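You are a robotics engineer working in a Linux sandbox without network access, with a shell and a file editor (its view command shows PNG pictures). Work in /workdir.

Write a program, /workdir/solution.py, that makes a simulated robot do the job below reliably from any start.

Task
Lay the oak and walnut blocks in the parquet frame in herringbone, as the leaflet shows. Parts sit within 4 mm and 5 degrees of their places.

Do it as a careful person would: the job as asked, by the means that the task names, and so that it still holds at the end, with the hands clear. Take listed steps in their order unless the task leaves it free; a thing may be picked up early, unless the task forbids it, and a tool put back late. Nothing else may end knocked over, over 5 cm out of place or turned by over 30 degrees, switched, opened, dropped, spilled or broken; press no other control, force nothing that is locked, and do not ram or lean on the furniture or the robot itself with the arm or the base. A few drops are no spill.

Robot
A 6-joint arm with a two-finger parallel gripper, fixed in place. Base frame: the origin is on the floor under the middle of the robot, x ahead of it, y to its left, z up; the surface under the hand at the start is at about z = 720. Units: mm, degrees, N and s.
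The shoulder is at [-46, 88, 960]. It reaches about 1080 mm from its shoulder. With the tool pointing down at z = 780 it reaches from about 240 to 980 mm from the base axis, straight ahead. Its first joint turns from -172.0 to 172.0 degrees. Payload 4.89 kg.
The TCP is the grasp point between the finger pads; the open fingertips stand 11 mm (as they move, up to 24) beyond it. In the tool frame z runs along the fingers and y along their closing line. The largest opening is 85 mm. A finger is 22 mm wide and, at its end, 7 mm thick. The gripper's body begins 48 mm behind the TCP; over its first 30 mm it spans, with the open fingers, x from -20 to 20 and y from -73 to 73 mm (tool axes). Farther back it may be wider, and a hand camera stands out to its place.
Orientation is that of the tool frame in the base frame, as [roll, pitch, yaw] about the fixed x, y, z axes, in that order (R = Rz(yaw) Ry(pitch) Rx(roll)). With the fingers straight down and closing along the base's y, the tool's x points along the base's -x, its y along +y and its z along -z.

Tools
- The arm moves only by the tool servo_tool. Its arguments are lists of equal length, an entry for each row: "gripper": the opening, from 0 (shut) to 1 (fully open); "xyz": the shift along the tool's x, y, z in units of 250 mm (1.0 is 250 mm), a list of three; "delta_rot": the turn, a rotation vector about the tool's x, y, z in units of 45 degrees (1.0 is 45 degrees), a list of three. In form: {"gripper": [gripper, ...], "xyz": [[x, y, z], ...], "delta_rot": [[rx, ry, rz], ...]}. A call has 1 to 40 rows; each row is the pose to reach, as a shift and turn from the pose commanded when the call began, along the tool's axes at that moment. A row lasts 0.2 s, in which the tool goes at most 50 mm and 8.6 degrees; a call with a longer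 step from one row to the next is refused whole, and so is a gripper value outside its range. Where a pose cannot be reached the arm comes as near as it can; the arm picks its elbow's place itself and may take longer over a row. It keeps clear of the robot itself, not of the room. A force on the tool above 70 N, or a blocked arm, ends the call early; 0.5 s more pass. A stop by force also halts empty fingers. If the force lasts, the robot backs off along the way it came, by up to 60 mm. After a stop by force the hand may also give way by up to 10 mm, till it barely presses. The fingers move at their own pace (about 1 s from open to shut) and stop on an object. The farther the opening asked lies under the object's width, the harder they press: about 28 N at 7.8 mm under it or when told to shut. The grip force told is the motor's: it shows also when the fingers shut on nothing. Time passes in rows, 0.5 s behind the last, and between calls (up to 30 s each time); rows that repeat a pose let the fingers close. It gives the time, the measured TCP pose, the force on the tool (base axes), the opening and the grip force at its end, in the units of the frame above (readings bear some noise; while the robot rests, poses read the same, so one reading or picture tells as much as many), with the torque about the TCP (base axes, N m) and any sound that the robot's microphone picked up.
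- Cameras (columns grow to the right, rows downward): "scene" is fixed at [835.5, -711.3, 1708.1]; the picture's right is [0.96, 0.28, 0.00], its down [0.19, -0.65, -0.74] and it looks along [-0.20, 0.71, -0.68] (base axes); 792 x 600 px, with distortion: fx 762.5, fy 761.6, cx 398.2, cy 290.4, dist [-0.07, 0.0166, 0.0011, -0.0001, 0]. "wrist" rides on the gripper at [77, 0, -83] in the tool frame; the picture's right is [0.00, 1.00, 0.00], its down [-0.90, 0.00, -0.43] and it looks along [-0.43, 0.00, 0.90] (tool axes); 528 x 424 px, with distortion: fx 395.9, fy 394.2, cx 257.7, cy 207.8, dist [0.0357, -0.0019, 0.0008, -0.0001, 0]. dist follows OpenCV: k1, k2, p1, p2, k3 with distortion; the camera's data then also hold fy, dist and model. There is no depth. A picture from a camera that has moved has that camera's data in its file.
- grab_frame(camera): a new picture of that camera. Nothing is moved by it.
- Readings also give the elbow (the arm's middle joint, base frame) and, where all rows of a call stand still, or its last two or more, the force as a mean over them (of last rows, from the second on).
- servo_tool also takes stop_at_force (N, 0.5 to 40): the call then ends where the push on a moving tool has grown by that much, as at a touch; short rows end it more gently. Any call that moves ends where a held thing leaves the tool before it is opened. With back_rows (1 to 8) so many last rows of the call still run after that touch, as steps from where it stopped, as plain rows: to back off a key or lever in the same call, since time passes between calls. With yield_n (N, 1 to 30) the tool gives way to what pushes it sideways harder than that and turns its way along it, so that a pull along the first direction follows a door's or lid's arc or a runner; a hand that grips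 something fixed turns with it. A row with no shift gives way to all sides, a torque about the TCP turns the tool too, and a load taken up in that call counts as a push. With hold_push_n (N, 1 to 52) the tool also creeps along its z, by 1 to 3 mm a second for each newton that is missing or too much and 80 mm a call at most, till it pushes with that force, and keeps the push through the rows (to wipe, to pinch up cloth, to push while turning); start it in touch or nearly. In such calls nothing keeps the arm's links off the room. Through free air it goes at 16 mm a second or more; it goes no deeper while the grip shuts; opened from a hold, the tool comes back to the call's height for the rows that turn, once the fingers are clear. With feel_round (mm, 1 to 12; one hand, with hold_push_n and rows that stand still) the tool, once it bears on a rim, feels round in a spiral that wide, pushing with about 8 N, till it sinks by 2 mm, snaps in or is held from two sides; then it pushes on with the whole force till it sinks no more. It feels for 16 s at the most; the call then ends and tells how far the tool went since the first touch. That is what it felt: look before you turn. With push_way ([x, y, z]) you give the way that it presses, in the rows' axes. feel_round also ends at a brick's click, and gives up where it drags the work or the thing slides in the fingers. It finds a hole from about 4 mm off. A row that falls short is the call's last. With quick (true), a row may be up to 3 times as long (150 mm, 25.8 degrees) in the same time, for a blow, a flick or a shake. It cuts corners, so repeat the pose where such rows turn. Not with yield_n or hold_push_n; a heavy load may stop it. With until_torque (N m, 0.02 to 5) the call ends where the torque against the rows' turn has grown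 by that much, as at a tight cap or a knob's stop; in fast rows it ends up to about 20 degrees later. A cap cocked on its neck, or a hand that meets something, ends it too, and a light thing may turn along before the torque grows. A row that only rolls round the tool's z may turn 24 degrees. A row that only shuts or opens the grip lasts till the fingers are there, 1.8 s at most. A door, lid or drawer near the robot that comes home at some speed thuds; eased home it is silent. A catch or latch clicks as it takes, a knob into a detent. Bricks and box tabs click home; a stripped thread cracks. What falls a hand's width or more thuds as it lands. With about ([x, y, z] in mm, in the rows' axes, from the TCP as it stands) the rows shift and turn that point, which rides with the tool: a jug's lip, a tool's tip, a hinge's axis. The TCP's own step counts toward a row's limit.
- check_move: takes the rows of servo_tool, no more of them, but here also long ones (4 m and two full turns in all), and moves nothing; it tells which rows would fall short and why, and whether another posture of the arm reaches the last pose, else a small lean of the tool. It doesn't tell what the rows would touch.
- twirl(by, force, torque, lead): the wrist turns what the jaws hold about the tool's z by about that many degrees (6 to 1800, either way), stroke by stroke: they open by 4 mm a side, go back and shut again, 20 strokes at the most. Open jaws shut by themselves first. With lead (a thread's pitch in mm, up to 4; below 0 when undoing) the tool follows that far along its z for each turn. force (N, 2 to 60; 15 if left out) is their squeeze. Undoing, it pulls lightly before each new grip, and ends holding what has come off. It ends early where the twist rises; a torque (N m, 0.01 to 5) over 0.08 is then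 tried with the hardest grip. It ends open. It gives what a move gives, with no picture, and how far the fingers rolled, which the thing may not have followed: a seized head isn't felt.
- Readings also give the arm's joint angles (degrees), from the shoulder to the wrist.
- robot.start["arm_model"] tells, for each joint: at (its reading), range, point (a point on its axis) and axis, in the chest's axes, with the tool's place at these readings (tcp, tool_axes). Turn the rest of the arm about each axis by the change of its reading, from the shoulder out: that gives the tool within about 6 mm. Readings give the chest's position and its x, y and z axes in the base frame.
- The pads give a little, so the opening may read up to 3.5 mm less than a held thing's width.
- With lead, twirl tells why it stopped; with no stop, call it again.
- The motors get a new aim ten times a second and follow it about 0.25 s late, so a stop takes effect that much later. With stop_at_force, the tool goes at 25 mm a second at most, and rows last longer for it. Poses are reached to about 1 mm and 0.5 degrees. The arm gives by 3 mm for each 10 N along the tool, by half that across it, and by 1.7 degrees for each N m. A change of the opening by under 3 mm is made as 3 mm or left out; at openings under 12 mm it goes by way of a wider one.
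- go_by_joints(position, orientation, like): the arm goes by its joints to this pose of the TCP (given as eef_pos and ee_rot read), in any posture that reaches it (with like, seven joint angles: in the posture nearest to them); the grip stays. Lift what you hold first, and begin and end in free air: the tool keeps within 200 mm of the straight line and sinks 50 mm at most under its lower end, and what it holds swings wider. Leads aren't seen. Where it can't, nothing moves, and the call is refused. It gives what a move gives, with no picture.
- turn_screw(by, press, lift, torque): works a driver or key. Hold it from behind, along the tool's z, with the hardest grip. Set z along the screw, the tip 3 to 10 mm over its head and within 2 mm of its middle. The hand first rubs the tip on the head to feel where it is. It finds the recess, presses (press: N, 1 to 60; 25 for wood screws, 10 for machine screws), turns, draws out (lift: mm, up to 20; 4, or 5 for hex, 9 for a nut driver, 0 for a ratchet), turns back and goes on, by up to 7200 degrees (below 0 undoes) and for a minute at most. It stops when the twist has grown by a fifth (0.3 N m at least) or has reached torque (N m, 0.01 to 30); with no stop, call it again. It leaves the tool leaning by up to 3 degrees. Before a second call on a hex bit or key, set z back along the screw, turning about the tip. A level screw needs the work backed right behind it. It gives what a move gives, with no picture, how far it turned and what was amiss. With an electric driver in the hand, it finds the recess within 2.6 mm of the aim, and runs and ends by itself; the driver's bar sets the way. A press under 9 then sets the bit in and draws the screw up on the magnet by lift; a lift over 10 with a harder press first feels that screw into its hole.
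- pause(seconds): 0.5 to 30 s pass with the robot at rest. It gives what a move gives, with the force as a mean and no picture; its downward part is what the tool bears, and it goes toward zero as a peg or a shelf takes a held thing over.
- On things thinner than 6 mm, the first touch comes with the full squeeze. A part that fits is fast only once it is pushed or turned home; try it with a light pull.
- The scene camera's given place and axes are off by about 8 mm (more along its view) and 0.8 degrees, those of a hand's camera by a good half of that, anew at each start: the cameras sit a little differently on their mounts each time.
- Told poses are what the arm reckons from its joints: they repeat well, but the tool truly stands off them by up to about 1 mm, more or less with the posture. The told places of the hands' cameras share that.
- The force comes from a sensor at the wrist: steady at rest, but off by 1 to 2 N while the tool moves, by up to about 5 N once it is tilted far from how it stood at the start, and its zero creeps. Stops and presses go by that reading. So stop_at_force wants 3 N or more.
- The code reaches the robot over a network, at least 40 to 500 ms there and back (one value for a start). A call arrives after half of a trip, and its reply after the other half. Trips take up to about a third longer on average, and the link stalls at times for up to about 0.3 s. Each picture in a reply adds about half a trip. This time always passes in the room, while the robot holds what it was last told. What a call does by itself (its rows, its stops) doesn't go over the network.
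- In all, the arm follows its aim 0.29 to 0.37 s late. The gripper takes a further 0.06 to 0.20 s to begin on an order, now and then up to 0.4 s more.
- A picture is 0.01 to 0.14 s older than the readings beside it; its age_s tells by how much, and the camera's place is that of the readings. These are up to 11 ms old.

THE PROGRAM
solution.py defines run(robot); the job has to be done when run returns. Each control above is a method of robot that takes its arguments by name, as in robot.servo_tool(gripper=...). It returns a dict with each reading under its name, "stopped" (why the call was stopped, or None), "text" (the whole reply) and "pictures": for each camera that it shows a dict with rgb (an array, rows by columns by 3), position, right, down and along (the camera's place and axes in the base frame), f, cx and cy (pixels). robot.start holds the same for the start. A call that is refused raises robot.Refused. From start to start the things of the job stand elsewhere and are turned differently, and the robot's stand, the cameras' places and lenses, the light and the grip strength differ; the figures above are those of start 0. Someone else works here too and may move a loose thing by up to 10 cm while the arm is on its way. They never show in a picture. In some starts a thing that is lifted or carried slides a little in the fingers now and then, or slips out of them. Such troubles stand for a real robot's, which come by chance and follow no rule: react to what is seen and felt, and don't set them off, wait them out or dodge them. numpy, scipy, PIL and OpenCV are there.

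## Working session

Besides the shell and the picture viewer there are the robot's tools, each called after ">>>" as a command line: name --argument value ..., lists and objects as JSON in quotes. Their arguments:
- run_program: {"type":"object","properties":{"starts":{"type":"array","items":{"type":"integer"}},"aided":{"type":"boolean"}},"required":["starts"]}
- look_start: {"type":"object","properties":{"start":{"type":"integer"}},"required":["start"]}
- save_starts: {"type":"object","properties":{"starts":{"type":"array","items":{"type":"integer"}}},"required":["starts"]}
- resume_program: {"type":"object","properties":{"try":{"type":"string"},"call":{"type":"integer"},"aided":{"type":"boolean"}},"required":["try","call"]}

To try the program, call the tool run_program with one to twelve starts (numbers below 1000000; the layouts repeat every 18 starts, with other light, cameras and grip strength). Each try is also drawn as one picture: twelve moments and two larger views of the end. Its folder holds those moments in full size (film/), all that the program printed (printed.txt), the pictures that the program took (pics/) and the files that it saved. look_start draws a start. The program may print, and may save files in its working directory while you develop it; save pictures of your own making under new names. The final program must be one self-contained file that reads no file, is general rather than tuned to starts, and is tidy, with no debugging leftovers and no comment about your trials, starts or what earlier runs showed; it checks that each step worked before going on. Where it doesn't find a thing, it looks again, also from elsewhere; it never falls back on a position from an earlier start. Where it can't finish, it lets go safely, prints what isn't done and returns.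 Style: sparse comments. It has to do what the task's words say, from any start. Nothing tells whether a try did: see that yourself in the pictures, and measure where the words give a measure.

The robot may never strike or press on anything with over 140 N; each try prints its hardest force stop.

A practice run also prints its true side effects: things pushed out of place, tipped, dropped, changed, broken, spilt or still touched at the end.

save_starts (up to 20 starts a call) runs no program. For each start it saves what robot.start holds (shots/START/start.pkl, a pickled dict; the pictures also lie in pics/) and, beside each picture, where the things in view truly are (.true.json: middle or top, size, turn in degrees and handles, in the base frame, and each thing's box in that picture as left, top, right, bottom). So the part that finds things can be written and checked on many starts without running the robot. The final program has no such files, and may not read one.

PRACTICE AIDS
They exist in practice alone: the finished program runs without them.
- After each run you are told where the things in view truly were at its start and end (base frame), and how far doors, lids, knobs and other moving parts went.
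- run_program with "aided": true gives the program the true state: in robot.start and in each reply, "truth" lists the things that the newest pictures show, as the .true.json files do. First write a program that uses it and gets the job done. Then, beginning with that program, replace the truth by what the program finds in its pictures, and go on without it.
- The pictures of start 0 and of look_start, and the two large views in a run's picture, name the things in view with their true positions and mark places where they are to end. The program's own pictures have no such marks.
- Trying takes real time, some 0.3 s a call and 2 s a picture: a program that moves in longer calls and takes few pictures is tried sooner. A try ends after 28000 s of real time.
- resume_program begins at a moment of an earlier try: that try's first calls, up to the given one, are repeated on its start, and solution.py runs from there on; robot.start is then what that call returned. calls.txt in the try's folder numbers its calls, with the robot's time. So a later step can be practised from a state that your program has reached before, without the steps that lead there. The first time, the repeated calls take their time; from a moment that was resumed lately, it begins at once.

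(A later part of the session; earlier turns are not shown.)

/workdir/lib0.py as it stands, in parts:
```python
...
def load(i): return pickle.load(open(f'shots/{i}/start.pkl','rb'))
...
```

```bash
cd /workdir; cat > base.py <<'E'
import pickle
import numpy as np, cv2
from scipy.spatial.transform import Rotation as Rot

def pose_of(r):
    return np.array(r['eef_pos'],float), Rot.from_euler('xyz',r['ee_rot'],degrees=True).as_matrix()

def down(yaw):
    "tool down, camera looking toward heading yaw"
    return Rot.from_euler('z',yaw,degrees=True).as_matrix()@np.diag([-1.,1,-1])

class Arm:
    def __init__(s,robot):
        s.r=robot; s.last=robot.start
        s.p,s.R=pose_of(s.last); s.g=1.0
    def go(s,p,R=None,g=None,step=40,turn=8,hold=2,**kw):
        R=s.R if R is None else R
        g=s.g if g is None else g
        p=np.array(p,float)
        while True:
            d=s.R.T@(p-s.p); w=Rot.from_matrix(s.R.T@R).as_rotvec(degrees=True)
            n=max(1,int(np.ceil(max(np.linalg.norm(d)/step,np.linalg.norm(w)/turn))))
            m=min(n,40-hold)
            f=[(i+1)/n for i in range(m)]; f+= [f[-1]]*hold
            s.last=s.r.servo_tool(gripper=[g]*len(f),xyz=[list(d*a/250) for a in f],delta_rot=[list(w*a/45) for a in f],**kw)
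            s.p=s.p+s.R@d*f[-1]; s.R=s.R@Rot.from_rotvec(w*f[-1],degrees=True).as_matrix(); s.g=g
            if s.last['stopped']:
                s.p,s.R=pose_of(s.last); break
            if m==n: break
        return s.last
E
cat base.py > solution.py; cat >> solution.py <<'E'
def run(robot):
    a=Arm(robot)
    n=np.array([-0.571,-0.614,0.545]); u=np.array([0.732,-0.681,0]); v=np.cross(n,u)
    c=np.array([840,530,842.])
    R=down(47)@Rot.from_euler('y',-31.5,degrees=True).as_matrix()
    if R[2,2]>0 or R[0,2]<0: R=down(47)@Rot.from_euler('y',31.5,degrees=True).as_matrix()
    print(R,v)
    out=[]
    a.go([450,400,1000],down(47))
    for du,dv,dist in [(0,0,340),(-110,60,210),(0,60,210),(110,60,210),(110,-20,210),(0,-20,210),(-110,-20,210),(-20,-70,200),(120,-70,200)]:
        cam=c+u*du+v*dv+n*dist
        p=cam-R@np.array([77,0,-83.])
        print(p)
        r=a.go(p,R)
        print(r['text'], list(r['pictures']))
        g=robot.grab_frame(camera='wrist')
        print(g.keys(), g['text'])
        out.append(g)
    a.go([560,260,1000],down(47))
    for p in ([560,260,950],[560,260,880]):
        a.go(p,down(47)); out.append(robot.grab_frame(camera='wrist'))
    pickle.dump(out,open('out.pkl','wb'))
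E
```

```text
(no output)
```

>>> run_program --starts '[0]' --aided true

```text
start 0: the program ran to its end; ended at 29 s after 24 calls; force stops 0; side effects: none; picture: runs/002_start0/film.png
truly, at the start (base frame, mm): short oak block middle [433.0, 412.0, 730.0], turned 143.0 degrees; square oak block middle [320.0, 630.0, 730.0], turned -88.0 degrees; long walnut block middle [747.0, 106.0, 730.0], turned -48.0 degrees; long walnut block middle [830.0, -1.0, 730.0], turned 49.0 degrees; long walnut block middle [762.0, 185.0, 730.0], turned -60.0 degrees; short walnut block middle [710.0, 18.0, 730.0], turned -52.0 degrees; square walnut block middle [981.0, 264.0, 730.0], turned 141.0 degrees; square oak block middle [617.0, 561.0, 730.0], turned 83.0 degrees; short oak block middle [504.0, 621.0, 730.0], turned -116.0 degrees; long oak block middle [261.0, 489.0, 730.0], turned -58.0 degrees; long oak block middle [519.0, 733.0, 730.0], turned -50.0 degrees; long oak block middle [711.0, 437.0, 730.0], turned 129.0 degrees; long oak block middle [529.0, 492.0, 730.0], turned -153.0 degrees; square walnut block middle [828.0, 351.0, 730.0], turned -51.0 degrees; short walnut block middle [928.0, 146.0, 730.0], turned -48.0 degrees; long walnut block middle [821.0, 259.0, 730.0], turned -40.0 degrees
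truly, at the end (base frame, mm): short oak block middle [433.0, 412.0, 730.0], turned 143.0 degrees; long walnut block middle [747.0, 106.0, 730.0], turned -48.0 degrees; long walnut block middle [830.0, -1.0, 730.0], turned 49.0 degrees; long walnut block middle [762.0, 185.0, 730.0], turned -60.0 degrees; short walnut block middle [710.0, 18.0, 730.0], turned -52.0 degrees; square walnut block middle [981.0, 264.0, 730.0], turned 141.0 degrees; square oak block middle [617.0, 561.0, 730.0], turned 83.0 degrees; short oak block middle [504.0, 621.0, 730.0], turned -116.0 degrees; long oak block middle [261.0, 489.0, 730.0], turned -58.0 degrees; long oak block middle [519.0, 733.0, 730.0], turned -50.0 degrees; long oak block middle [711.0, 437.0, 730.0], turned 129.0 degrees; long oak block middle [529.0, 492.0, 730.0], turned -153.0 degrees; square walnut block middle [828.0, 351.0, 730.0], turned -51.0 degrees; short walnut block middle [928.0, 146.0, 730.0], turned -48.0 degrees; long walnut block middle [821.0, 259.0, 730.0], turned -40.0 degrees; parquet frame middle [595.0, 313.0, 736.0], turned -45.0 degrees
 64.3, 141.3, 73.1, -29.8]
elbow: [376.0, 80.9, 1233.0]
joints allow a turn about the tool's z of: [200.0, -140.0]
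chest position: [0.1, -0.0, 960.0]
chest axes: [[1.0, 0.0, 0.0], [0.0, 1.0, 0.0], [0.0, 0.0, 1.0]] []
dict_keys(['stopped', 'text', 'taken', 'truth', 'pictures']) taken
[787.01902056 472.81387314 909.14727584]
time: 15.6
eef_pos: [787.2, 472.4, 909.0]
ee_rot: [179.9, 31.4, -133.1]
ft_force: [-0.3, 0.6, -0.4]
mean force: [-0.76, 0.67, -0.39]
torque: [-0.05, -0.08, -0.02]
grip_width: 85.2
grasp_force: 0.0
joint angles: [20.3, 45.4, 0.0, 73.6, 147.6, 76.5, -23.2]
elbow: [342.0, 112.1, 1258.0]
joints allow a turn about the tool's z of: [190.0, -150.0]
chest position: [0.1, -0.0, 960.0]
chest axes: [[1.0, 0.0001, 0.0], [-0.0001, 1.0, 0.0], [0.0, 0.0, 1.0]] []
dict_keys(['stopped', 'text', 'taken', 'truth', 'pictures']) taken
[706.49902056 547.72387314 909.14727584]
time: 17.6
eef_pos: [706.5, 547.6, 909.6]
ee_rot: [179.9, 31.4, -133.1]
ft_force: [-0.4, 0.7, -0.6]
mean force: [-0.6, 0.54, -0.57]
torque: [-0.06, -0.1, -0.05]
grip_width: 85.2
grasp_force: 0.1
joint angles: [28.4, 42.9, 0.0, 78.7, 151.6, 80.4, -16.0]
elbow: [311.0, 144.0, 1271.0]
joints allow a turn about the tool's z of: [190.0, -160.0]
chest position: [0.1, -0.0, 960.0]
chest axes: [[1.0, 0.0, 0.0], [0.0, 1.0, 0.0], [0.0, 0.0, 1.0]] []
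dict_keys(['stopped', 'text', 'taken', 'truth', 'pictures']) taken
[759.53177056 472.62687314 861.78232584]
time: 19.7
eef_pos: [759.4, 472.2, 861.7]
ee_rot: [179.9, 31.4, -133.1]
ft_force: [-0.8, 1.4, -0.2]
mean force: [-0.54, 1.13, -0.5]
torque: [-0.16, -0.11, -0.1]
grip_width: 85.2
grasp_force: 0.1
joint angles: [21.1, 46.2, 0.0, 80.4, 155.3, 76.8, -22.5]
elbow: [344.2, 117.0, 1253.9]
joints allow a turn about the tool's z of: [190.0, -150.0]
chest position: [0.1, -0.0, 960.0]
chest axes: [[1.0, 0.0, 0.0], [0.0, 1.0, 0.0], [0.0, 0.0, 1.0]] []
dict_keys(['stopped', 'text', 'taken', 'truth', 'pictures']) taken
[862.01177056 377.28687314 861.78232584]
time: 22.1
eef_pos: [862.1, 376.5, 862.0]
ee_rot: [179.9, 31.4, -133.1]
ft_force: [-0.6, 1.4, -1.0]
mean force: [-0.43, 1.2, -0.77]
torque: [-0.11, -0.14, -0.1]
grip_width: 85.2
grasp_force: 0.0
joint angles: [11.6, 51.5, 0.0, 69.3, 147.2, 72.5, -31.1]
elbow: [384.1, 74.0, 1225.0]
joints allow a turn about the tool's z of: [200.0, -140.0]
chest position: [0.1, -0.0, 960.0]
chest axes: [[1.0, 0.0, 0.0], [0.0, 1.0, 0.0], [0.0, 0.0, 1.0]] []
dict_keys(['stopped', 'text', 'taken', 'truth', 'pictures']) taken
```

```bash
cd /workdir; ls runs/002_start0 runs/002_start0/*/; cat runs/002_start0/calls.txt | cut -c1-200 | head -8; python3 -c "
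import pickle,cv2,numpy as np
o=pickle.load(open('runs/002_start0/out.pkl','rb'))
ims=[g['pictures']['wrist']['rgb'] for g in o]
print(o[-1]['truth'][-1], o[-1]['taken'])
print([t['name'] for t in o[0]['truth']])
cv2.imwrite('v/a.png',np.vstack([np.hstack(ims[1:4]),np.hstack(ims[4:7][::-1]),np.hstack([ims[0]]+ims[7:9])])[:,:,::-1])
cv2.imwrite('v/b.png',np.hstack(ims[9:])[:,:,::-1])
"
```

```text
runs/002_start0:
calls.txt
film
film.png
out.pkl
pics
printed.txt
solution.py

runs/002_start0/film/:
00_0s.png
01_0s.png
02_5s.png
03_5s.png
04_12s.png
05_12s.png
06_18s.png
07_18s.png
08_25s.png
09_25s.png
10_29s.png
11_29s.png

runs/002_start0/pics/:
000_scene.json
000_scene.png
000_wrist.json
000_wrist.png
004_wrist.json
004_wrist.png
006_wrist.json
006_wrist.png
008_wrist.json
008_wrist.png
011_wrist.json
011_wrist.png
013_wrist.json
013_wrist.png
015_wrist.json
015_wrist.png
018_wrist.json
018_wrist.png
020_wrist.json
020_wrist.png
022_wrist.json
022_wrist.png
026_wrist.json
026_wrist.png
028_wrist.json
028_wrist.png
1 2.4 s servo_tool
2 5.0 s servo_tool
3 5.2 s grab_frame
4 7.5 s servo_tool
5 7.7 s grab_frame
6 9.6 s servo_tool
7 9.7 s grab_frame
8 11.7 s servo_tool
{'name': 'long walnut block', 'centre': [821.0, 259.0, 730.0], 'size': [105.0, 35.0, 20.0], 'yaw': -40.0, 'tilt': 0, 'foot_top_z': [720.0, 740.0]} 
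['short oak block', 'square oak block', 'long walnut block', 'long walnut block', 'long walnut block', 'short walnut block', 'square walnut block', 'square oak block', 'short oak block', 'long oak block', 'long oak block', 'long oak block', 'long oak block', 'square walnut block', 'short walnut block', 'long walnut block']
```

View /workdir/v/a.png

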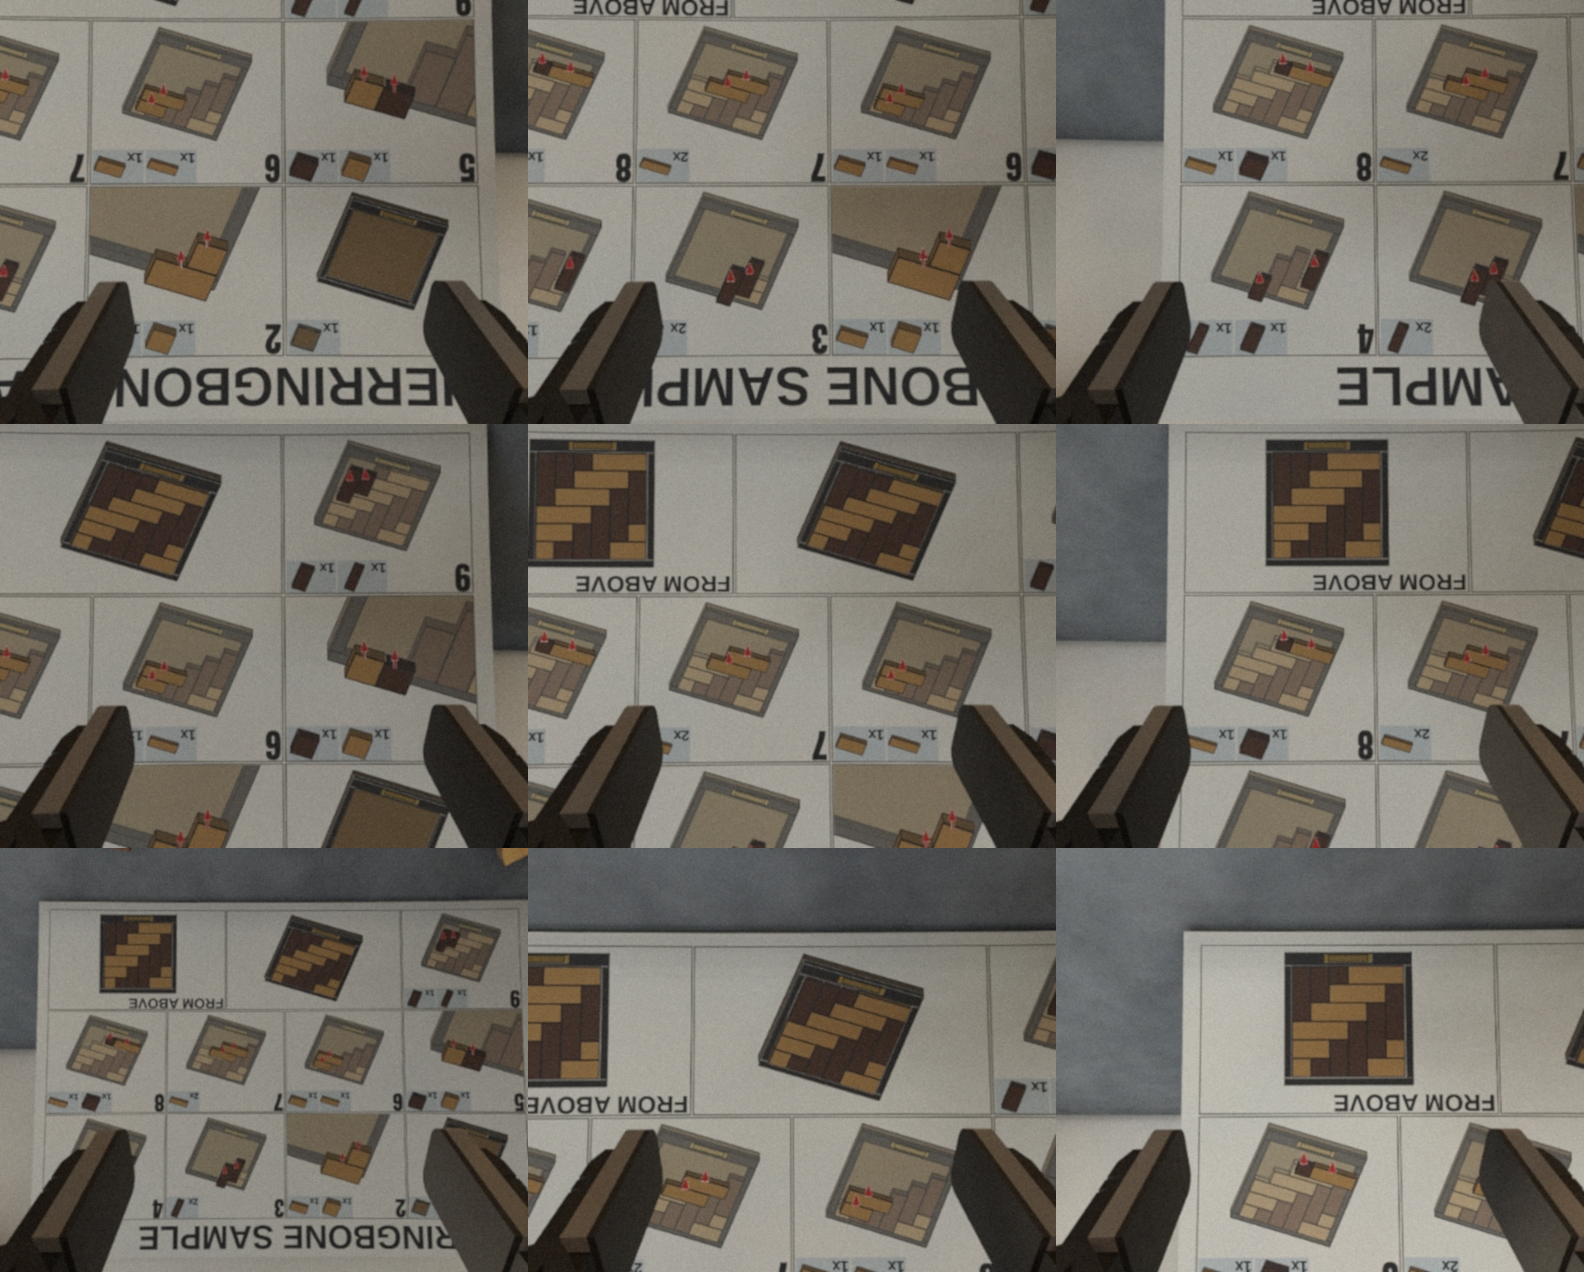

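View /workdir/runs/002_start0/film.png

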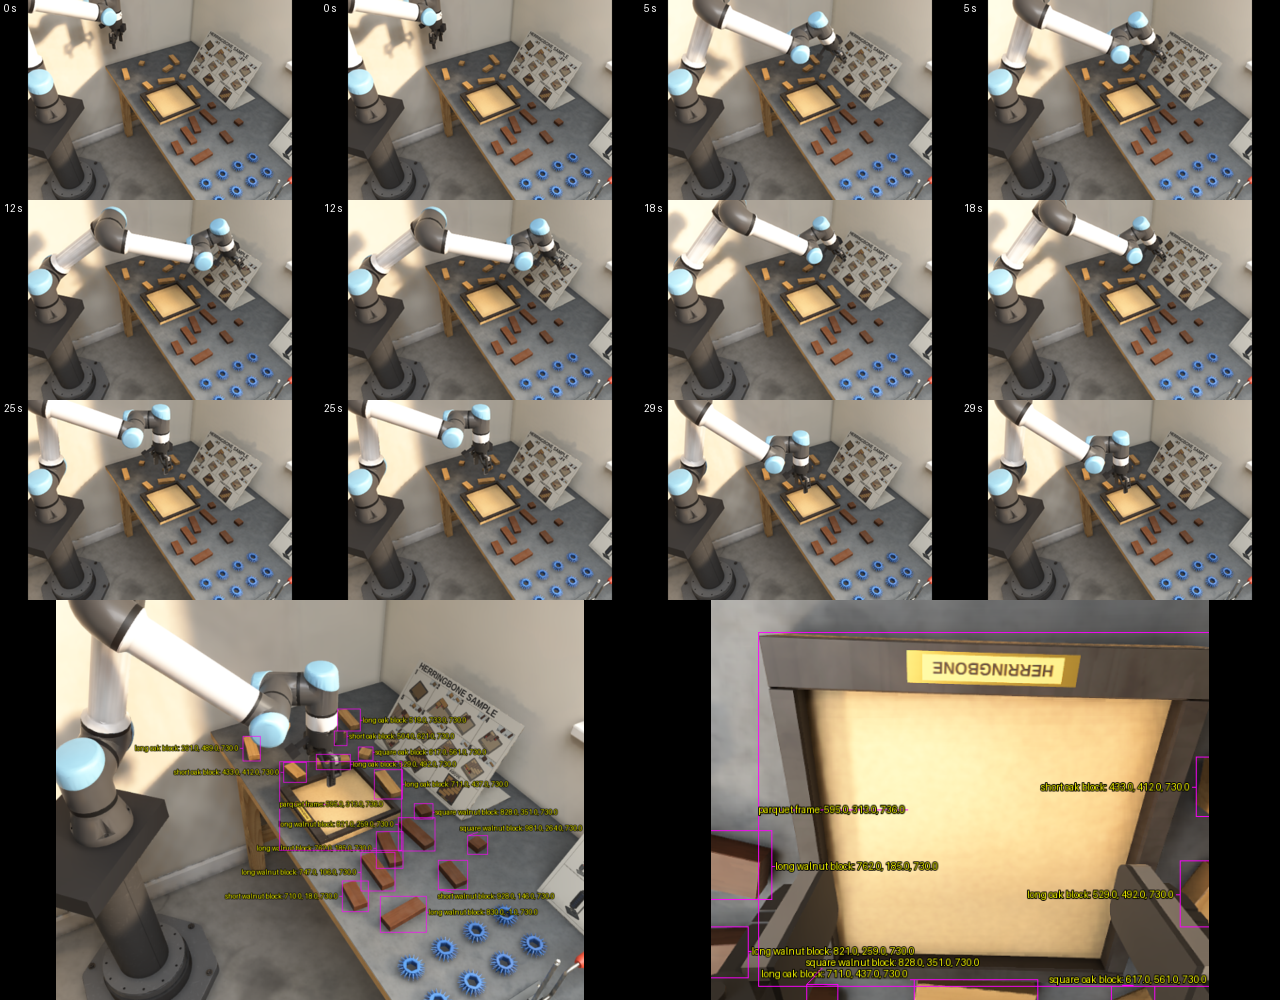

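```bash
cd /workdir; python3 -c "
import pickle,cv2,numpy as np
o=pickle.load(open('runs/002_start0/out.pkl','rb'))
ims=[g['pictures']['wrist']['rgb'] for g in o]
def cr(i,x,y,w=196,h=170,f=2.6):
    c=ims[i][y:y+h,x:x+w][::-1,::-1]
    c=(255*(np.clip(c/170.,0,1))**0.7).astype(np.uint8)
    return cv2.resize(c,None,fx=f,fy=f,interpolation=cv2.INTER_CUBIC)
t=[cr(1,88,186),cr(2,108,186),cr(3,122,186),cr(1,285,18),cr(1,90,18),cr(2,110,18),cr(3,122,18),cr(6,280,5),cr(8,190,98)]
cv2.imwrite('v/a.png',np.vstack([np.hstack(t[0:3]),np.hstack(t[3:6]),np.hstack(t[6:9])])[:,:,::-1])
cv2.imwrite('v/c.png',cr(8,215,95,155,150,6)[:,:,::-1])
cv2.imwrite('v/b.png',cv2.resize(np.hstack(ims[9:]),None,fx=1.5,fy=1.5,interpolation=cv2.INTER_CUBIC)[:,:,::-1])
"
```

```text
(no output)
```

View /workdir/v/a.png

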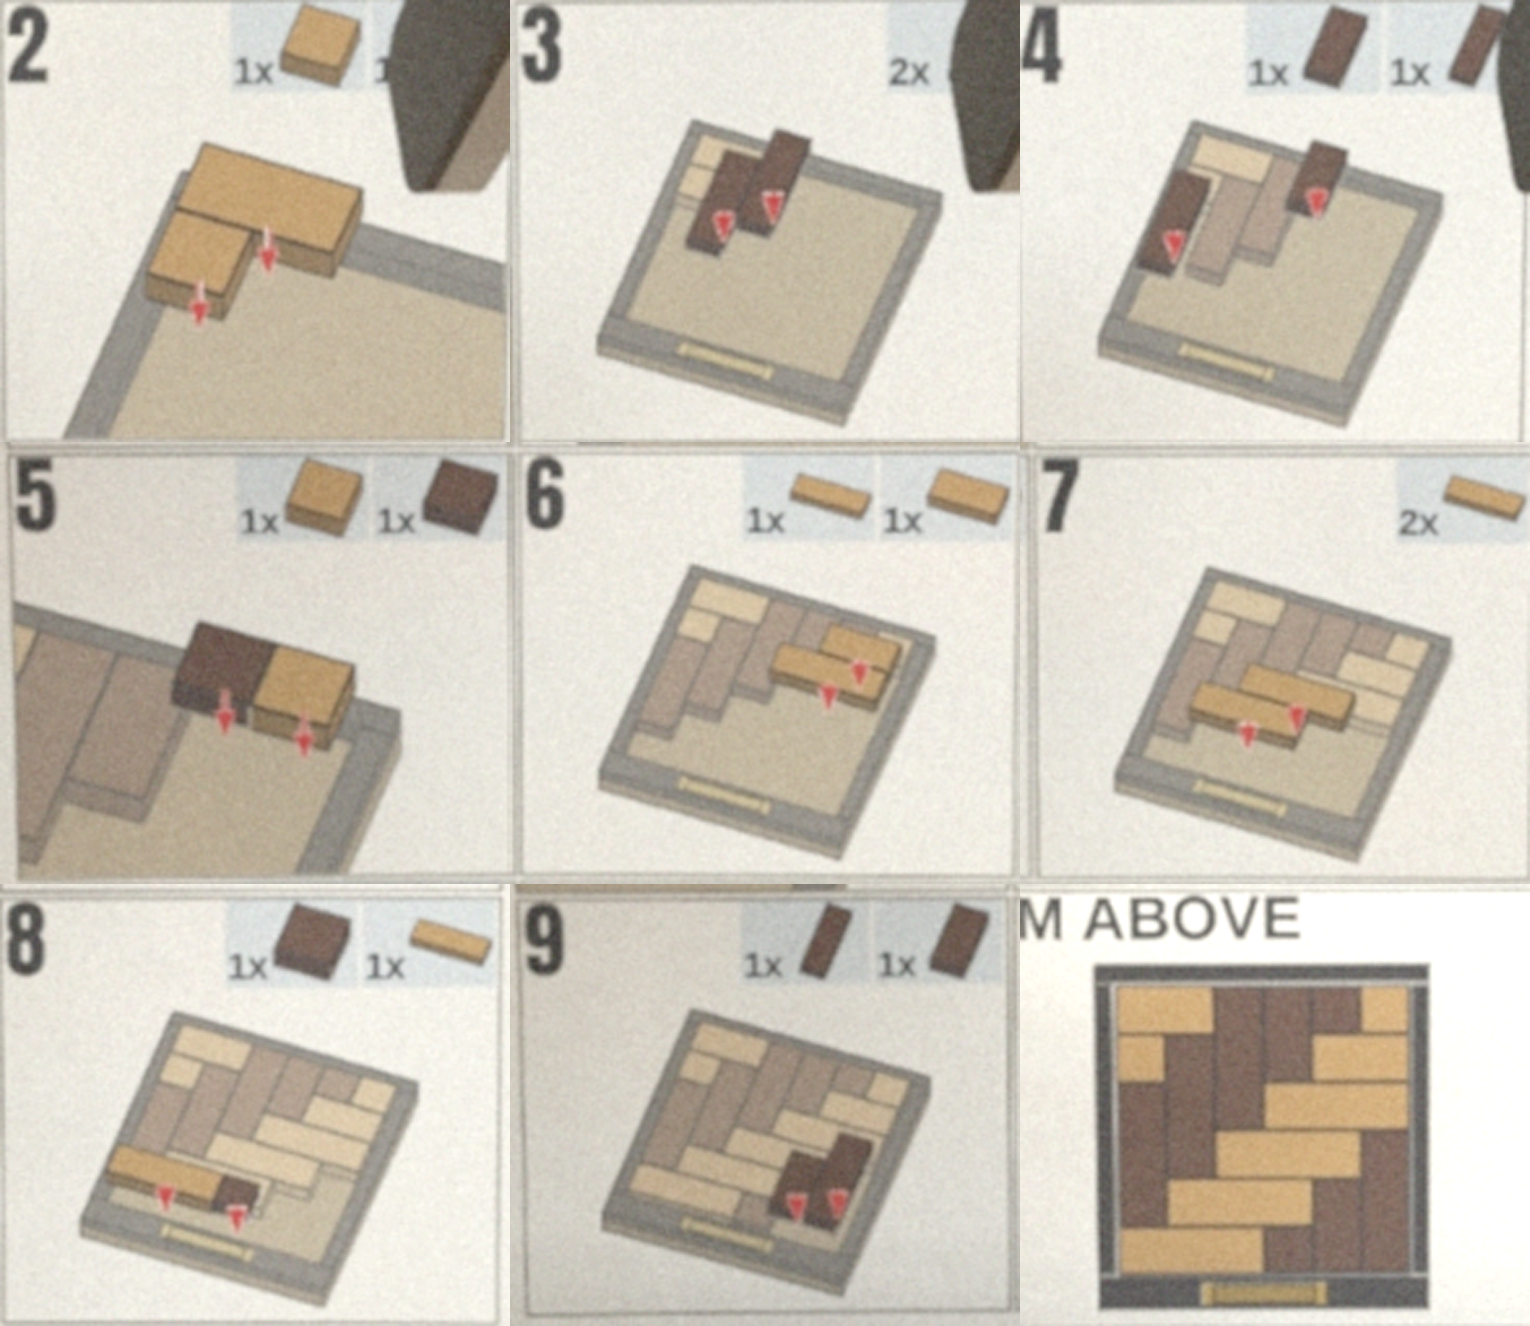

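View /workdir/v/c.png

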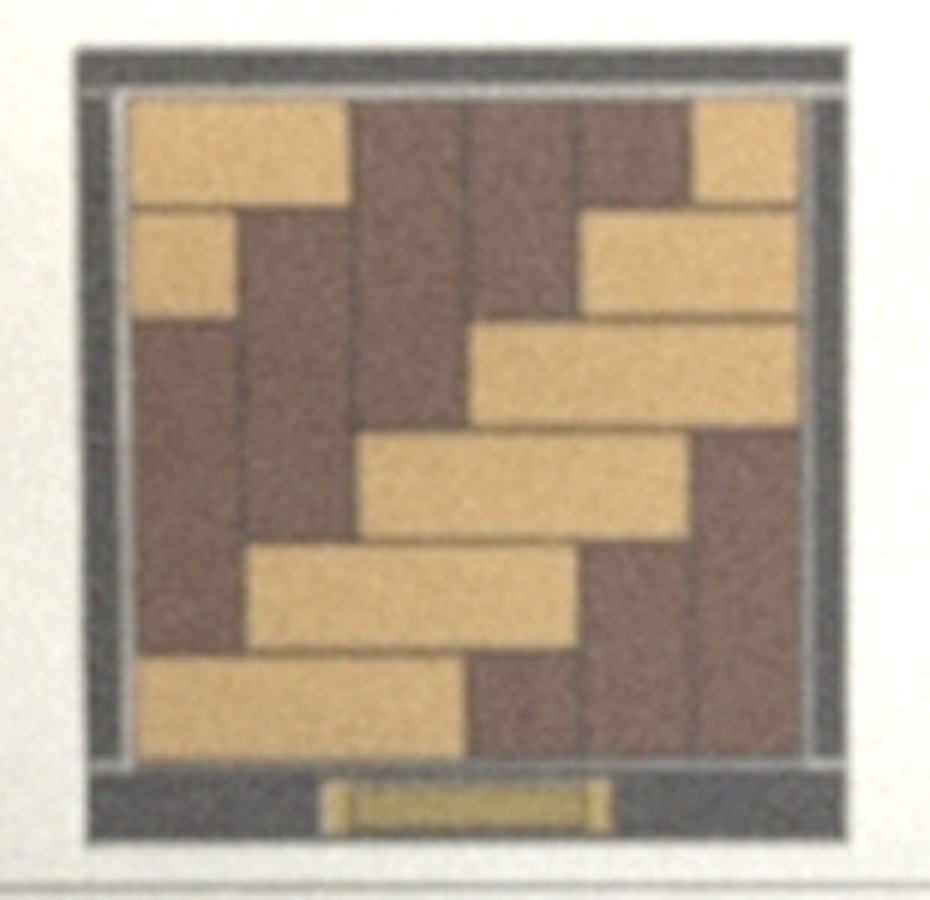

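View /workdir/v/b.png

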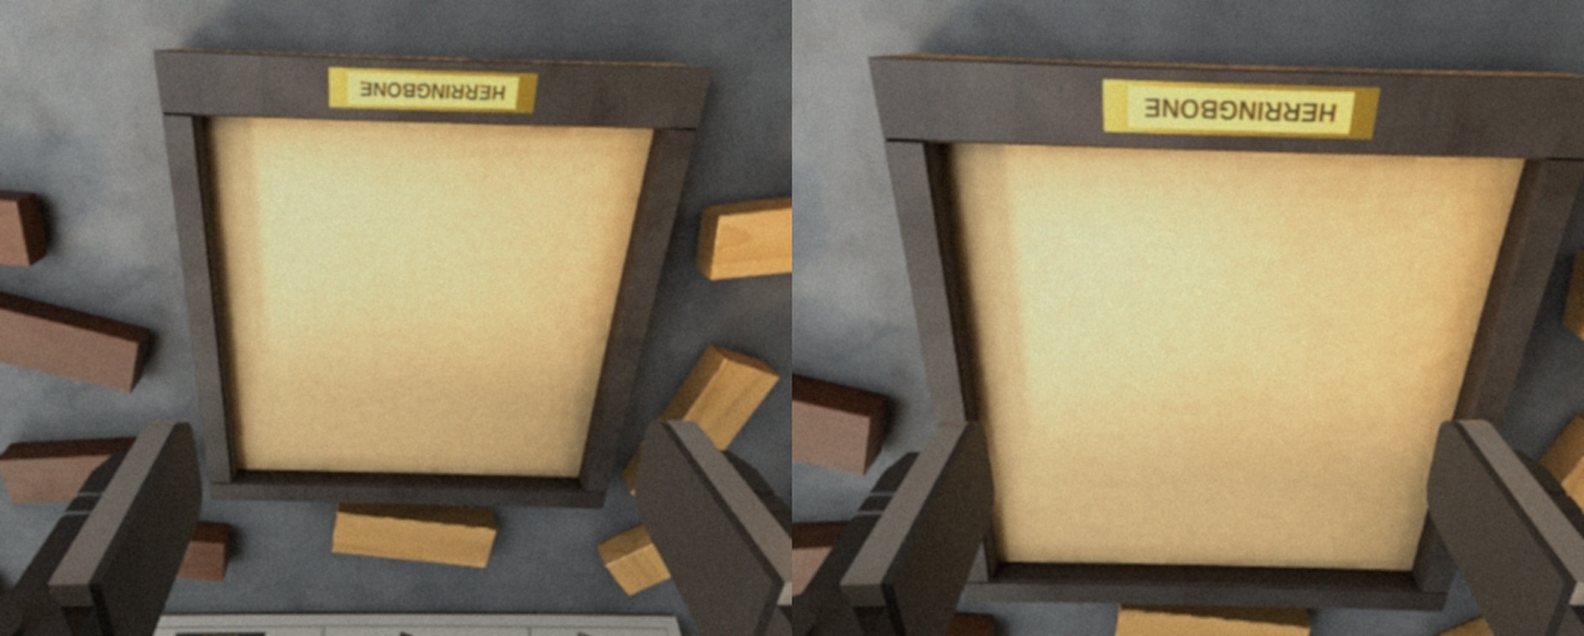

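```bash
cd /workdir
cat base.py > solution.py; cat >> solution.py <<'E'
def run(robot):
    a=Arm(robot)
    c=np.array([595,313,0.])
    out=[]
    a.go([550,280,1000],down(45))
    for h,z,back in [(45,960,30),(45,880,30),(-45,960,30),(-45,880,30),(-135,1000,0),(0,920,30),(90,920,30),(135,960,30),(135,880,30)]:
        d=np.array([np.cos(np.radians(h)),np.sin(np.radians(h)),0])
        p=c-d*back+[0,0,z]
        if h==0: a.go([550,280,1000],down(-45))
        r=a.go(p,down(h))
        print(h,np.round(p,1),r['eef_pos'],r['ee_rot'])
        g=robot.grab_frame(camera='wrist'); g['r']=r
        out.append(g)
    print([t for t in g['truth'] if 'frame' in t['name']])
    a.go([595,313,880],down(45),g=0)
    def show(n,r): print(n,np.round(a.p,2),r['eef_pos'],r['ee_rot'],r['ft_force'],r.get('mean force'),r['grip_width'],r['stopped'],r['time'])
    for xy in ([595,313],[595+83,313-83]):
        show('up',a.go(xy+[800]))
        show('touch',a.go(xy+[735],step=2,stop_at_force=4))
        show('p',robot.pause(seconds=1))
        show('up',a.go(xy+[800]))
    for d in ([0.3,0,0],[0.3,0,0],[0.3,0,0],[0,0.3,0],[0,0.3,0],[0,-0.6,0],[-1,0,0],[0,0,-10],[0,0,10],[30,0,0],[-30,0,0]):
        show(d,a.go(a.p+d,hold=1))
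    show('p',robot.pause(seconds=1))
    for t in (0.2,0.2,0.2,-0.6):
        show(t,a.go(a.p,Rot.from_euler('z',t,degrees=True).as_matrix()@a.R,hold=1))
    print(robot.check_move(gripper=[1],xyz=[[-3,0,0]],delta_rot=[[0,0,0]]))
    pickle.dump(out,open('out.pkl','wb'))
E
```

```text
(no output)
```

>>> run_program --starts '[0]' --aided true

```text
start 0: the program ran to its end; ended at 73 s after 46 calls; force stops 0; side effects: none; picture: runs/003_start0/film.png
truly, at the start (base frame, mm): short oak block middle [433.0, 412.0, 730.0], turned 143.0 degrees; square oak block middle [320.0, 630.0, 730.0], turned -88.0 degrees; long walnut block middle [747.0, 106.0, 730.0], turned -48.0 degrees; long walnut block middle [830.0, -1.0, 730.0], turned 49.0 degrees; long walnut block middle [762.0, 185.0, 730.0], turned -60.0 degrees; short walnut block middle [710.0, 18.0, 730.0], turned -52.0 degrees; square walnut block middle [981.0, 264.0, 730.0], turned 141.0 degrees; square oak block middle [617.0, 561.0, 730.0], turned 83.0 degrees; short oak block middle [504.0, 621.0, 730.0], turned -116.0 degrees; long oak block middle [261.0, 489.0, 730.0], turned -58.0 degrees; long oak block middle [519.0, 733.0, 730.0], turned -50.0 degrees; long oak block middle [711.0, 437.0, 730.0], turned 129.0 degrees; long oak block middle [529.0, 492.0, 730.0], turned -153.0 degrees; square walnut block middle [828.0, 351.0, 730.0], turned -51.0 degrees; short walnut block middle [928.0, 146.0, 730.0], turned -48.0 degrees; long walnut block middle [821.0, 259.0, 730.0], turned -40.0 degrees
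truly, at the end (base frame, mm): short oak block middle [433.0, 412.0, 730.0], turned 143.0 degrees; long walnut block middle [747.0, 106.0, 730.0], turned -48.0 degrees; long walnut block middle [830.0, -1.0, 730.0], turned 49.0 degrees; long walnut block middle [762.0, 185.0, 730.0], turned -60.0 degrees; short walnut block middle [710.0, 18.0, 730.0], turned -52.0 degrees; square walnut block middle [981.0, 264.0, 730.0], turned 141.0 degrees; long oak block middle [261.0, 489.0, 730.0], turned -58.0 degrees; long oak block middle [519.0, 733.0, 730.0], turned -50.0 degrees; long oak block middle [711.0, 437.0, 730.0], turned 129.0 degrees; long oak block middle [529.0, 492.0, 730.0], turned -153.0 degrees; square walnut block middle [828.0, 351.0, 730.0], turned -51.0 degrees; short walnut block middle [928.0, 146.0, 730.0], turned -48.0 degrees; long walnut block middle [821.0, 259.0, 730.0], turned -40.0 degrees; parquet frame middle [595.0, 313.0, 736.0], turned -45.0 degrees; parquet leaflet middle [848.0, 563.0, 853.0], turned -43.0 degrees; spike ring middle [931.0, -66.0, 728.0], turned -66.0 degrees
nt 3 at its end (1 is at the shoulder); short by 467.0 mm and 0.0 degrees; no clear posture reaches the last pose from here)', 'truth': [{'name': 'short oak block', 'centre': [433.0, 412.0, 730.0], 'size': [70.0, 35.0, 20.0], 'yaw': 143.0, 'tilt': 0, 'foot_top_z': [720.0, 740.0]}, {'name': 'square oak block', 'centre': [320.0, 630.0, 730.0], 'size': [35.0, 35.0, 20.0], 'yaw': -88.0, 'tilt': 0, 'foot_top_z': [720.0, 740.0]}, {'name': 'long walnut block', 'centre': [747.0, 106.0, 730.0], 'size': [105.0, 35.0, 20.0], 'yaw': -48.0, 'tilt': 0, 'foot_top_z': [720.0, 740.0]}, {'name': 'long walnut block', 'centre': [830.0, -1.0, 730.0], 'size': [105.0, 35.0, 20.0], 'yaw':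 49.0, 'tilt': 0, 'foot_top_z': [720.0, 740.0]}, {'name': 'long walnut block', 'centre': [762.0, 185.0, 730.0], 'size': [105.0, 35.0, 20.0], 'yaw': -60.0, 'tilt': 0, 'foot_top_z': [720.0, 740.0]}, {'name': 'short walnut block', 'centre': [710.0, 18.0, 730.0], 'size': [70.0, 35.0, 20.0], 'yaw': -52.0, 'tilt': 0, 'foot_top_z': [720.0, 740.0]}, {'name': 'square walnut block', 'centre': [981.0, 264.0, 730.0], 'size': [35.0, 35.0, 20.0], 'yaw': 141.0, 'tilt': 0, 'foot_top_z': [720.0, 740.0]}, {'name': 'square oak block', 'centre': [617.0, 561.0, 730.0], 'size': [35.0, 35.0, 20.0], 'yaw': 83.0, 'tilt': 0, 'foot_top_z': [720.0, 740.0]}, {'name': 'short oak block', 'centre': [504.0, 621.0, 730.0], 'size': [70.0, 35.0, 20.0], 'yaw': -116.0, 'tilt': 0, 'foot_top_z': [720.0, 740.0]}, {'name': 'long oak block', 'centre': [261.0, 489.0, 730.0], 'size': [105.0, 35.0, 20.0], 'yaw': -58.0, 'tilt': 0, 'foot_top_z': [720.0, 740.0]}, {'name': 'long oak block', 'centre': [519.0, 733.0, 730.0], 'size': [105.0, 35.0, 20.0], 'yaw': -50.0, 'tilt': 0, 'foot_top_z': [720.0, 740.0]}, {'name': 'long oak block', 'centre': [711.0, 437.0, 730.0], 'size': [105.0, 35.0, 20.0], 'yaw': 129.0, 'tilt': 0, 'foot_top_z': [720.0, 740.0]}, {'name': 'long oak block', 'centre': [529.0, 492.0, 730.0], 'size': [105.0, 35.0, 20.0], 'yaw': -153.0, 'tilt': 0, 'foot_top_z': [720.0, 740.0]}, {'name': 'square walnut block', 'centre': [828.0, 351.0, 730.0], 'size': [35.0, 35.0, 20.0], 'yaw': -51.0, 'tilt': 0, 'foot_top_z': [720.0, 740.0]}, {'name': 'short walnut block', 'centre': [928.0, 146.0, 730.0], 'size': [70.0, 35.0, 20.0], 'yaw': -48.0, 'tilt': 0, 'foot_top_z': [720.0, 740.0]}, {'name': 'long walnut block', 'centre': [821.0, 259.0, 730.0], 'size': [105.0, 35.0, 20.0], 'yaw': -40.0, 'tilt': 0, 'foot_top_z': [720.0,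 740.0]}], 'pictures': {}}
```

```bash
cd /workdir; cut -c1-420 runs/003_start0/printed.txt; python3 -c "
import pickle,cv2,numpy as np
o=pickle.load(open('runs/003_start0/out.pkl','rb'))
ims=[g['pictures']['wrist']['rgb'] for g in o]
cv2.imwrite('v/a.png',np.vstack([np.hstack(ims[0:3]),np.hstack(ims[3:6]),np.hstack(ims[6:9])])[:,:,::-1])
from base import *
for g in o:
    w=g['pictures']['wrist'];p,R=pose_of(g['r'])
    print(np.round(R.T@(w['position']-p),2),np.round(R.T@w['along'],4),np.round(R.T@w['right'],4))
"
```

```text
45 [573.8 291.8 960. ] [573.6, 292.0, 960.3] [179.9, 0.2, -135.1]
45 [573.8 291.8 880. ] [573.9, 291.7, 879.8] [179.9, 0.2, -135.1]
-45 [573.8 334.2 960. ] [573.7, 334.0, 959.9] [179.9, 0.0, 135.0]
-45 [573.8 334.2 880. ] [573.3, 334.1, 880.0] [179.9, 0.0, 135.0]
-135 [ 595.  313. 1000.] [595.2, 312.6, 1000.0] [-180.0, -0.1, 45.2]
0 [565. 313. 920.] [564.8, 312.3, 920.2] [179.9, 0.0, 179.8]
90 [595. 283. 920.] [594.8, 282.9, 920.0] [179.8, 0.0, -90.2]
135 [616.2 291.8 960. ] [616.3, 291.1, 959.5] [180.0, 0.0, -45.1]
135 [616.2 291.8 880. ] [615.9, 291.1, 880.1] [180.0, 0.0, -45.2]
[]
up [595. 313. 800.] [594.7, 312.6, 800.0] [-179.9, 0.0, -134.9] [-0.4, 0.4, 0.5] [0.19, 0.64, 0.23] 0.0 None 36.4
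touch [595.3 312.8 764.2] [595.3, 312.8, 764.2] [-179.9, 0.0, -134.9] [0.0, 0.2, 1.2] None 0.0 stopped in row 21: the force on the tool changed by as much as was asked; the commanded pose now lies on the row's line, as far along as the tool got 41.2
p [595.3 312.8 764.2] [595.2, 312.8, 764.2] [-179.9, 0.0, -134.9] [-0.2, 0.2, 0.8] [-0.09, 0.29, 0.84] 0.0 None 42.9
up [595. 313. 800.] [594.9, 312.8, 799.6] [-179.9, 0.0, -134.9] [-0.3, 0.2, -0.2] [-0.58, 0.25, -0.01] 0.0 None 44.3
up [678. 230. 800.] [677.5, 229.8, 799.5] [-179.9, 0.0, -134.9] [-0.4, 0.1, 0.1] [-0.37, -0.29, 0.08] 0.0 None 46.2
touch [677.9 230.1 777.4] [677.9, 230.1, 777.4] [-179.9, 0.0, -134.9] [-0.3, 0.4, 0.7] None 0.0 stopped in row 15: the force on the tool changed by as much as was asked; the commanded pose now lies on the row's line, as far along as the tool got 49.7
p [677.9 230.1 777.4] [677.9, 230.1, 777.4] [-179.9, 0.0, -134.9] [-0.5, 0.1, 0.4] [-0.46, 0.36, 0.44] 0.0 None 51.4
up [678. 230. 800.] [678.1, 229.1, 799.4] [-179.9, 0.0, -134.9] [-0.2, 0.4, -0.1] [-0.44, 0.38, -0.03] 0.0 None 52.8
[0.3, 0, 0] [678.3 230.  800. ] [678.1, 229.1, 799.4] [-179.9, 0.0, -134.9] [0.1, 0.6, -0.1] None 0.0 None 54.1
[0.3, 0, 0] [678.6 230.  800. ] [678.1, 229.1, 799.4] [-179.9, 0.0, -134.9] [-0.2, 0.7, -0.3] None 0.0 None 55.3
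[0.3, 0, 0] [678.9 230.  800. ] [678.8, 229.2, 799.3] [-179.9, 0.0, -134.9] [-0.4, 0.3, -0.7] None 0.0 None 56.6
[0, 0.3, 0] [678.9 230.3 800. ] [678.9, 229.2, 799.3] [-179.9, 0.0, -134.9] [-0.2, 0.1, -0.6] None 0.0 None 57.8
[0, 0.3, 0] [678.9 230.6 800. ] [678.5, 230.3, 799.5] [-179.9, 0.0, -134.9] [0.0, 0.5, -0.7] None 0.0 None 59.0
[0, -0.6, 0] [678.9 230.  800. ] [678.9, 229.3, 799.6] [-179.9, 0.0, -134.9] [-0.5, 0.3, 0.0] None 0.0 None 60.3
[-1, 0, 0] [677.9 230.  800. ] [677.8, 229.0, 799.3] [-179.9, 0.0, -134.9] [0.1, 0.4, -0.3] None 0.0 None 61.5
[0, 0, -10] [677.9 230.  790. ] [677.7, 229.9, 789.7] [-179.9, 0.0, -134.9] [-0.5, -0.1, 0.5] None 0.0 None 62.8
[0, 0, 10] [677.9 230.  800. ] [677.6, 229.7, 799.4] [-179.9, 0.0, -134.9] [-0.4, 0.3, -0.3] None 0.0 None 64.0
[30, 0, 0] [707.9 230.  800. ] [707.6, 229.4, 799.7] [-179.9, -0.1, -134.9] [-0.9, 0.5, -0.4] None 0.0 None 65.3
[-30, 0, 0] [677.9 230.  800. ] [677.5, 229.9, 799.9] [-179.8, 0.0, -134.9] [-0.3, 0.7, 0.5] None 0.0 None 66.5
p [677.9 230.  800. ] [677.6, 229.8, 799.9] [-179.9, 0.0, -134.9] [-0.3, 0.8, 0.4] [-0.09, 0.76, 0.43] 0.0 None 68.2
0.2 [677.9 230.  800. ] [677.6, 229.8, 799.9] [-179.9, 0.0, -134.9] [-0.1, 0.6, 0.6] None 0.0 None 69.4
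0.2 [677.9 230.  800. ] [677.6, 229.8, 799.9] [-179.9, 0.0, -134.9] [0.0, 0.7, 0.6] None 0.0 None 70.7
0.2 [677.9 230.  800. ] [677.6, 229.8, 799.9] [-179.9, 0.0, -134.4] [0.1, 0.5, 0.1] None 0.0 None 71.9
-0.6 [677.9 230.  800. ] [677.6, 229.8, 799.9] [-179.9, 0.0, -134.9] [0.0, 0.5, 0.3] None 0.0 None 73.1
{'stopped': None, 'text': 'would fall short: row 1 (row 1: joint 3 at its end (1 is at the shoulder); short by 467.0 mm and 0.0 degrees; no clear posture reaches the last pose from here)', 'would fall short': 'row 1 (row 1: joint 3 at its end (1 is at the shoulder); short by 467.0 mm and 0.0 degrees; no clear posture reaches the last pose from here)', 'truth': [{'name': 'short oak block', 'centre': [433.0, 412.0, 730
[ 77.56  -1.19 -82.47] [-0.4298  0.0012  0.9029] [ 1.3e-03  1.0e+00 -9.0e-04]
[ 77.49  -0.7  -82.97] [-4.302e-01  9.000e-04  9.028e-01] [ 1.3e-03  1.0e+00 -4.0e-04]
[ 76.23  -0.42 -82.8 ] [-0.4294 -0.      0.9031] [4.e-04 1.e+00 2.e-04]
[ 76.01  -0.63 -83.1 ] [-4.295e-01  4.000e-04  9.030e-01] [ 8.e-04  1.e+00 -1.e-04]
[ 76.37   0.83 -82.87] [-4.308e-01 -5.000e-04  9.025e-01] [8.e-04 1.e+00 9.e-04]
[ 76.8   -0.92 -82.7 ] [-4.283e-01 -8.000e-04  9.036e-01] [-0.e+00  1.e+00  8.e-04]
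[ 78.    -0.18 -82.6 ] [-0.431   0.0017  0.9023] [ 4.0e-04  1.0e+00 -1.6e-03]
[ 77.71   0.64 -83.4 ] [-4.308e-01  9.000e-04  9.025e-01] [-2.0e-04  1.0e+00 -1.1e-03]
[ 77.64   0.58 -82.6 ] [-0.4309  0.0015  0.9024] [ 0.0017  1.     -0.001 ]
```

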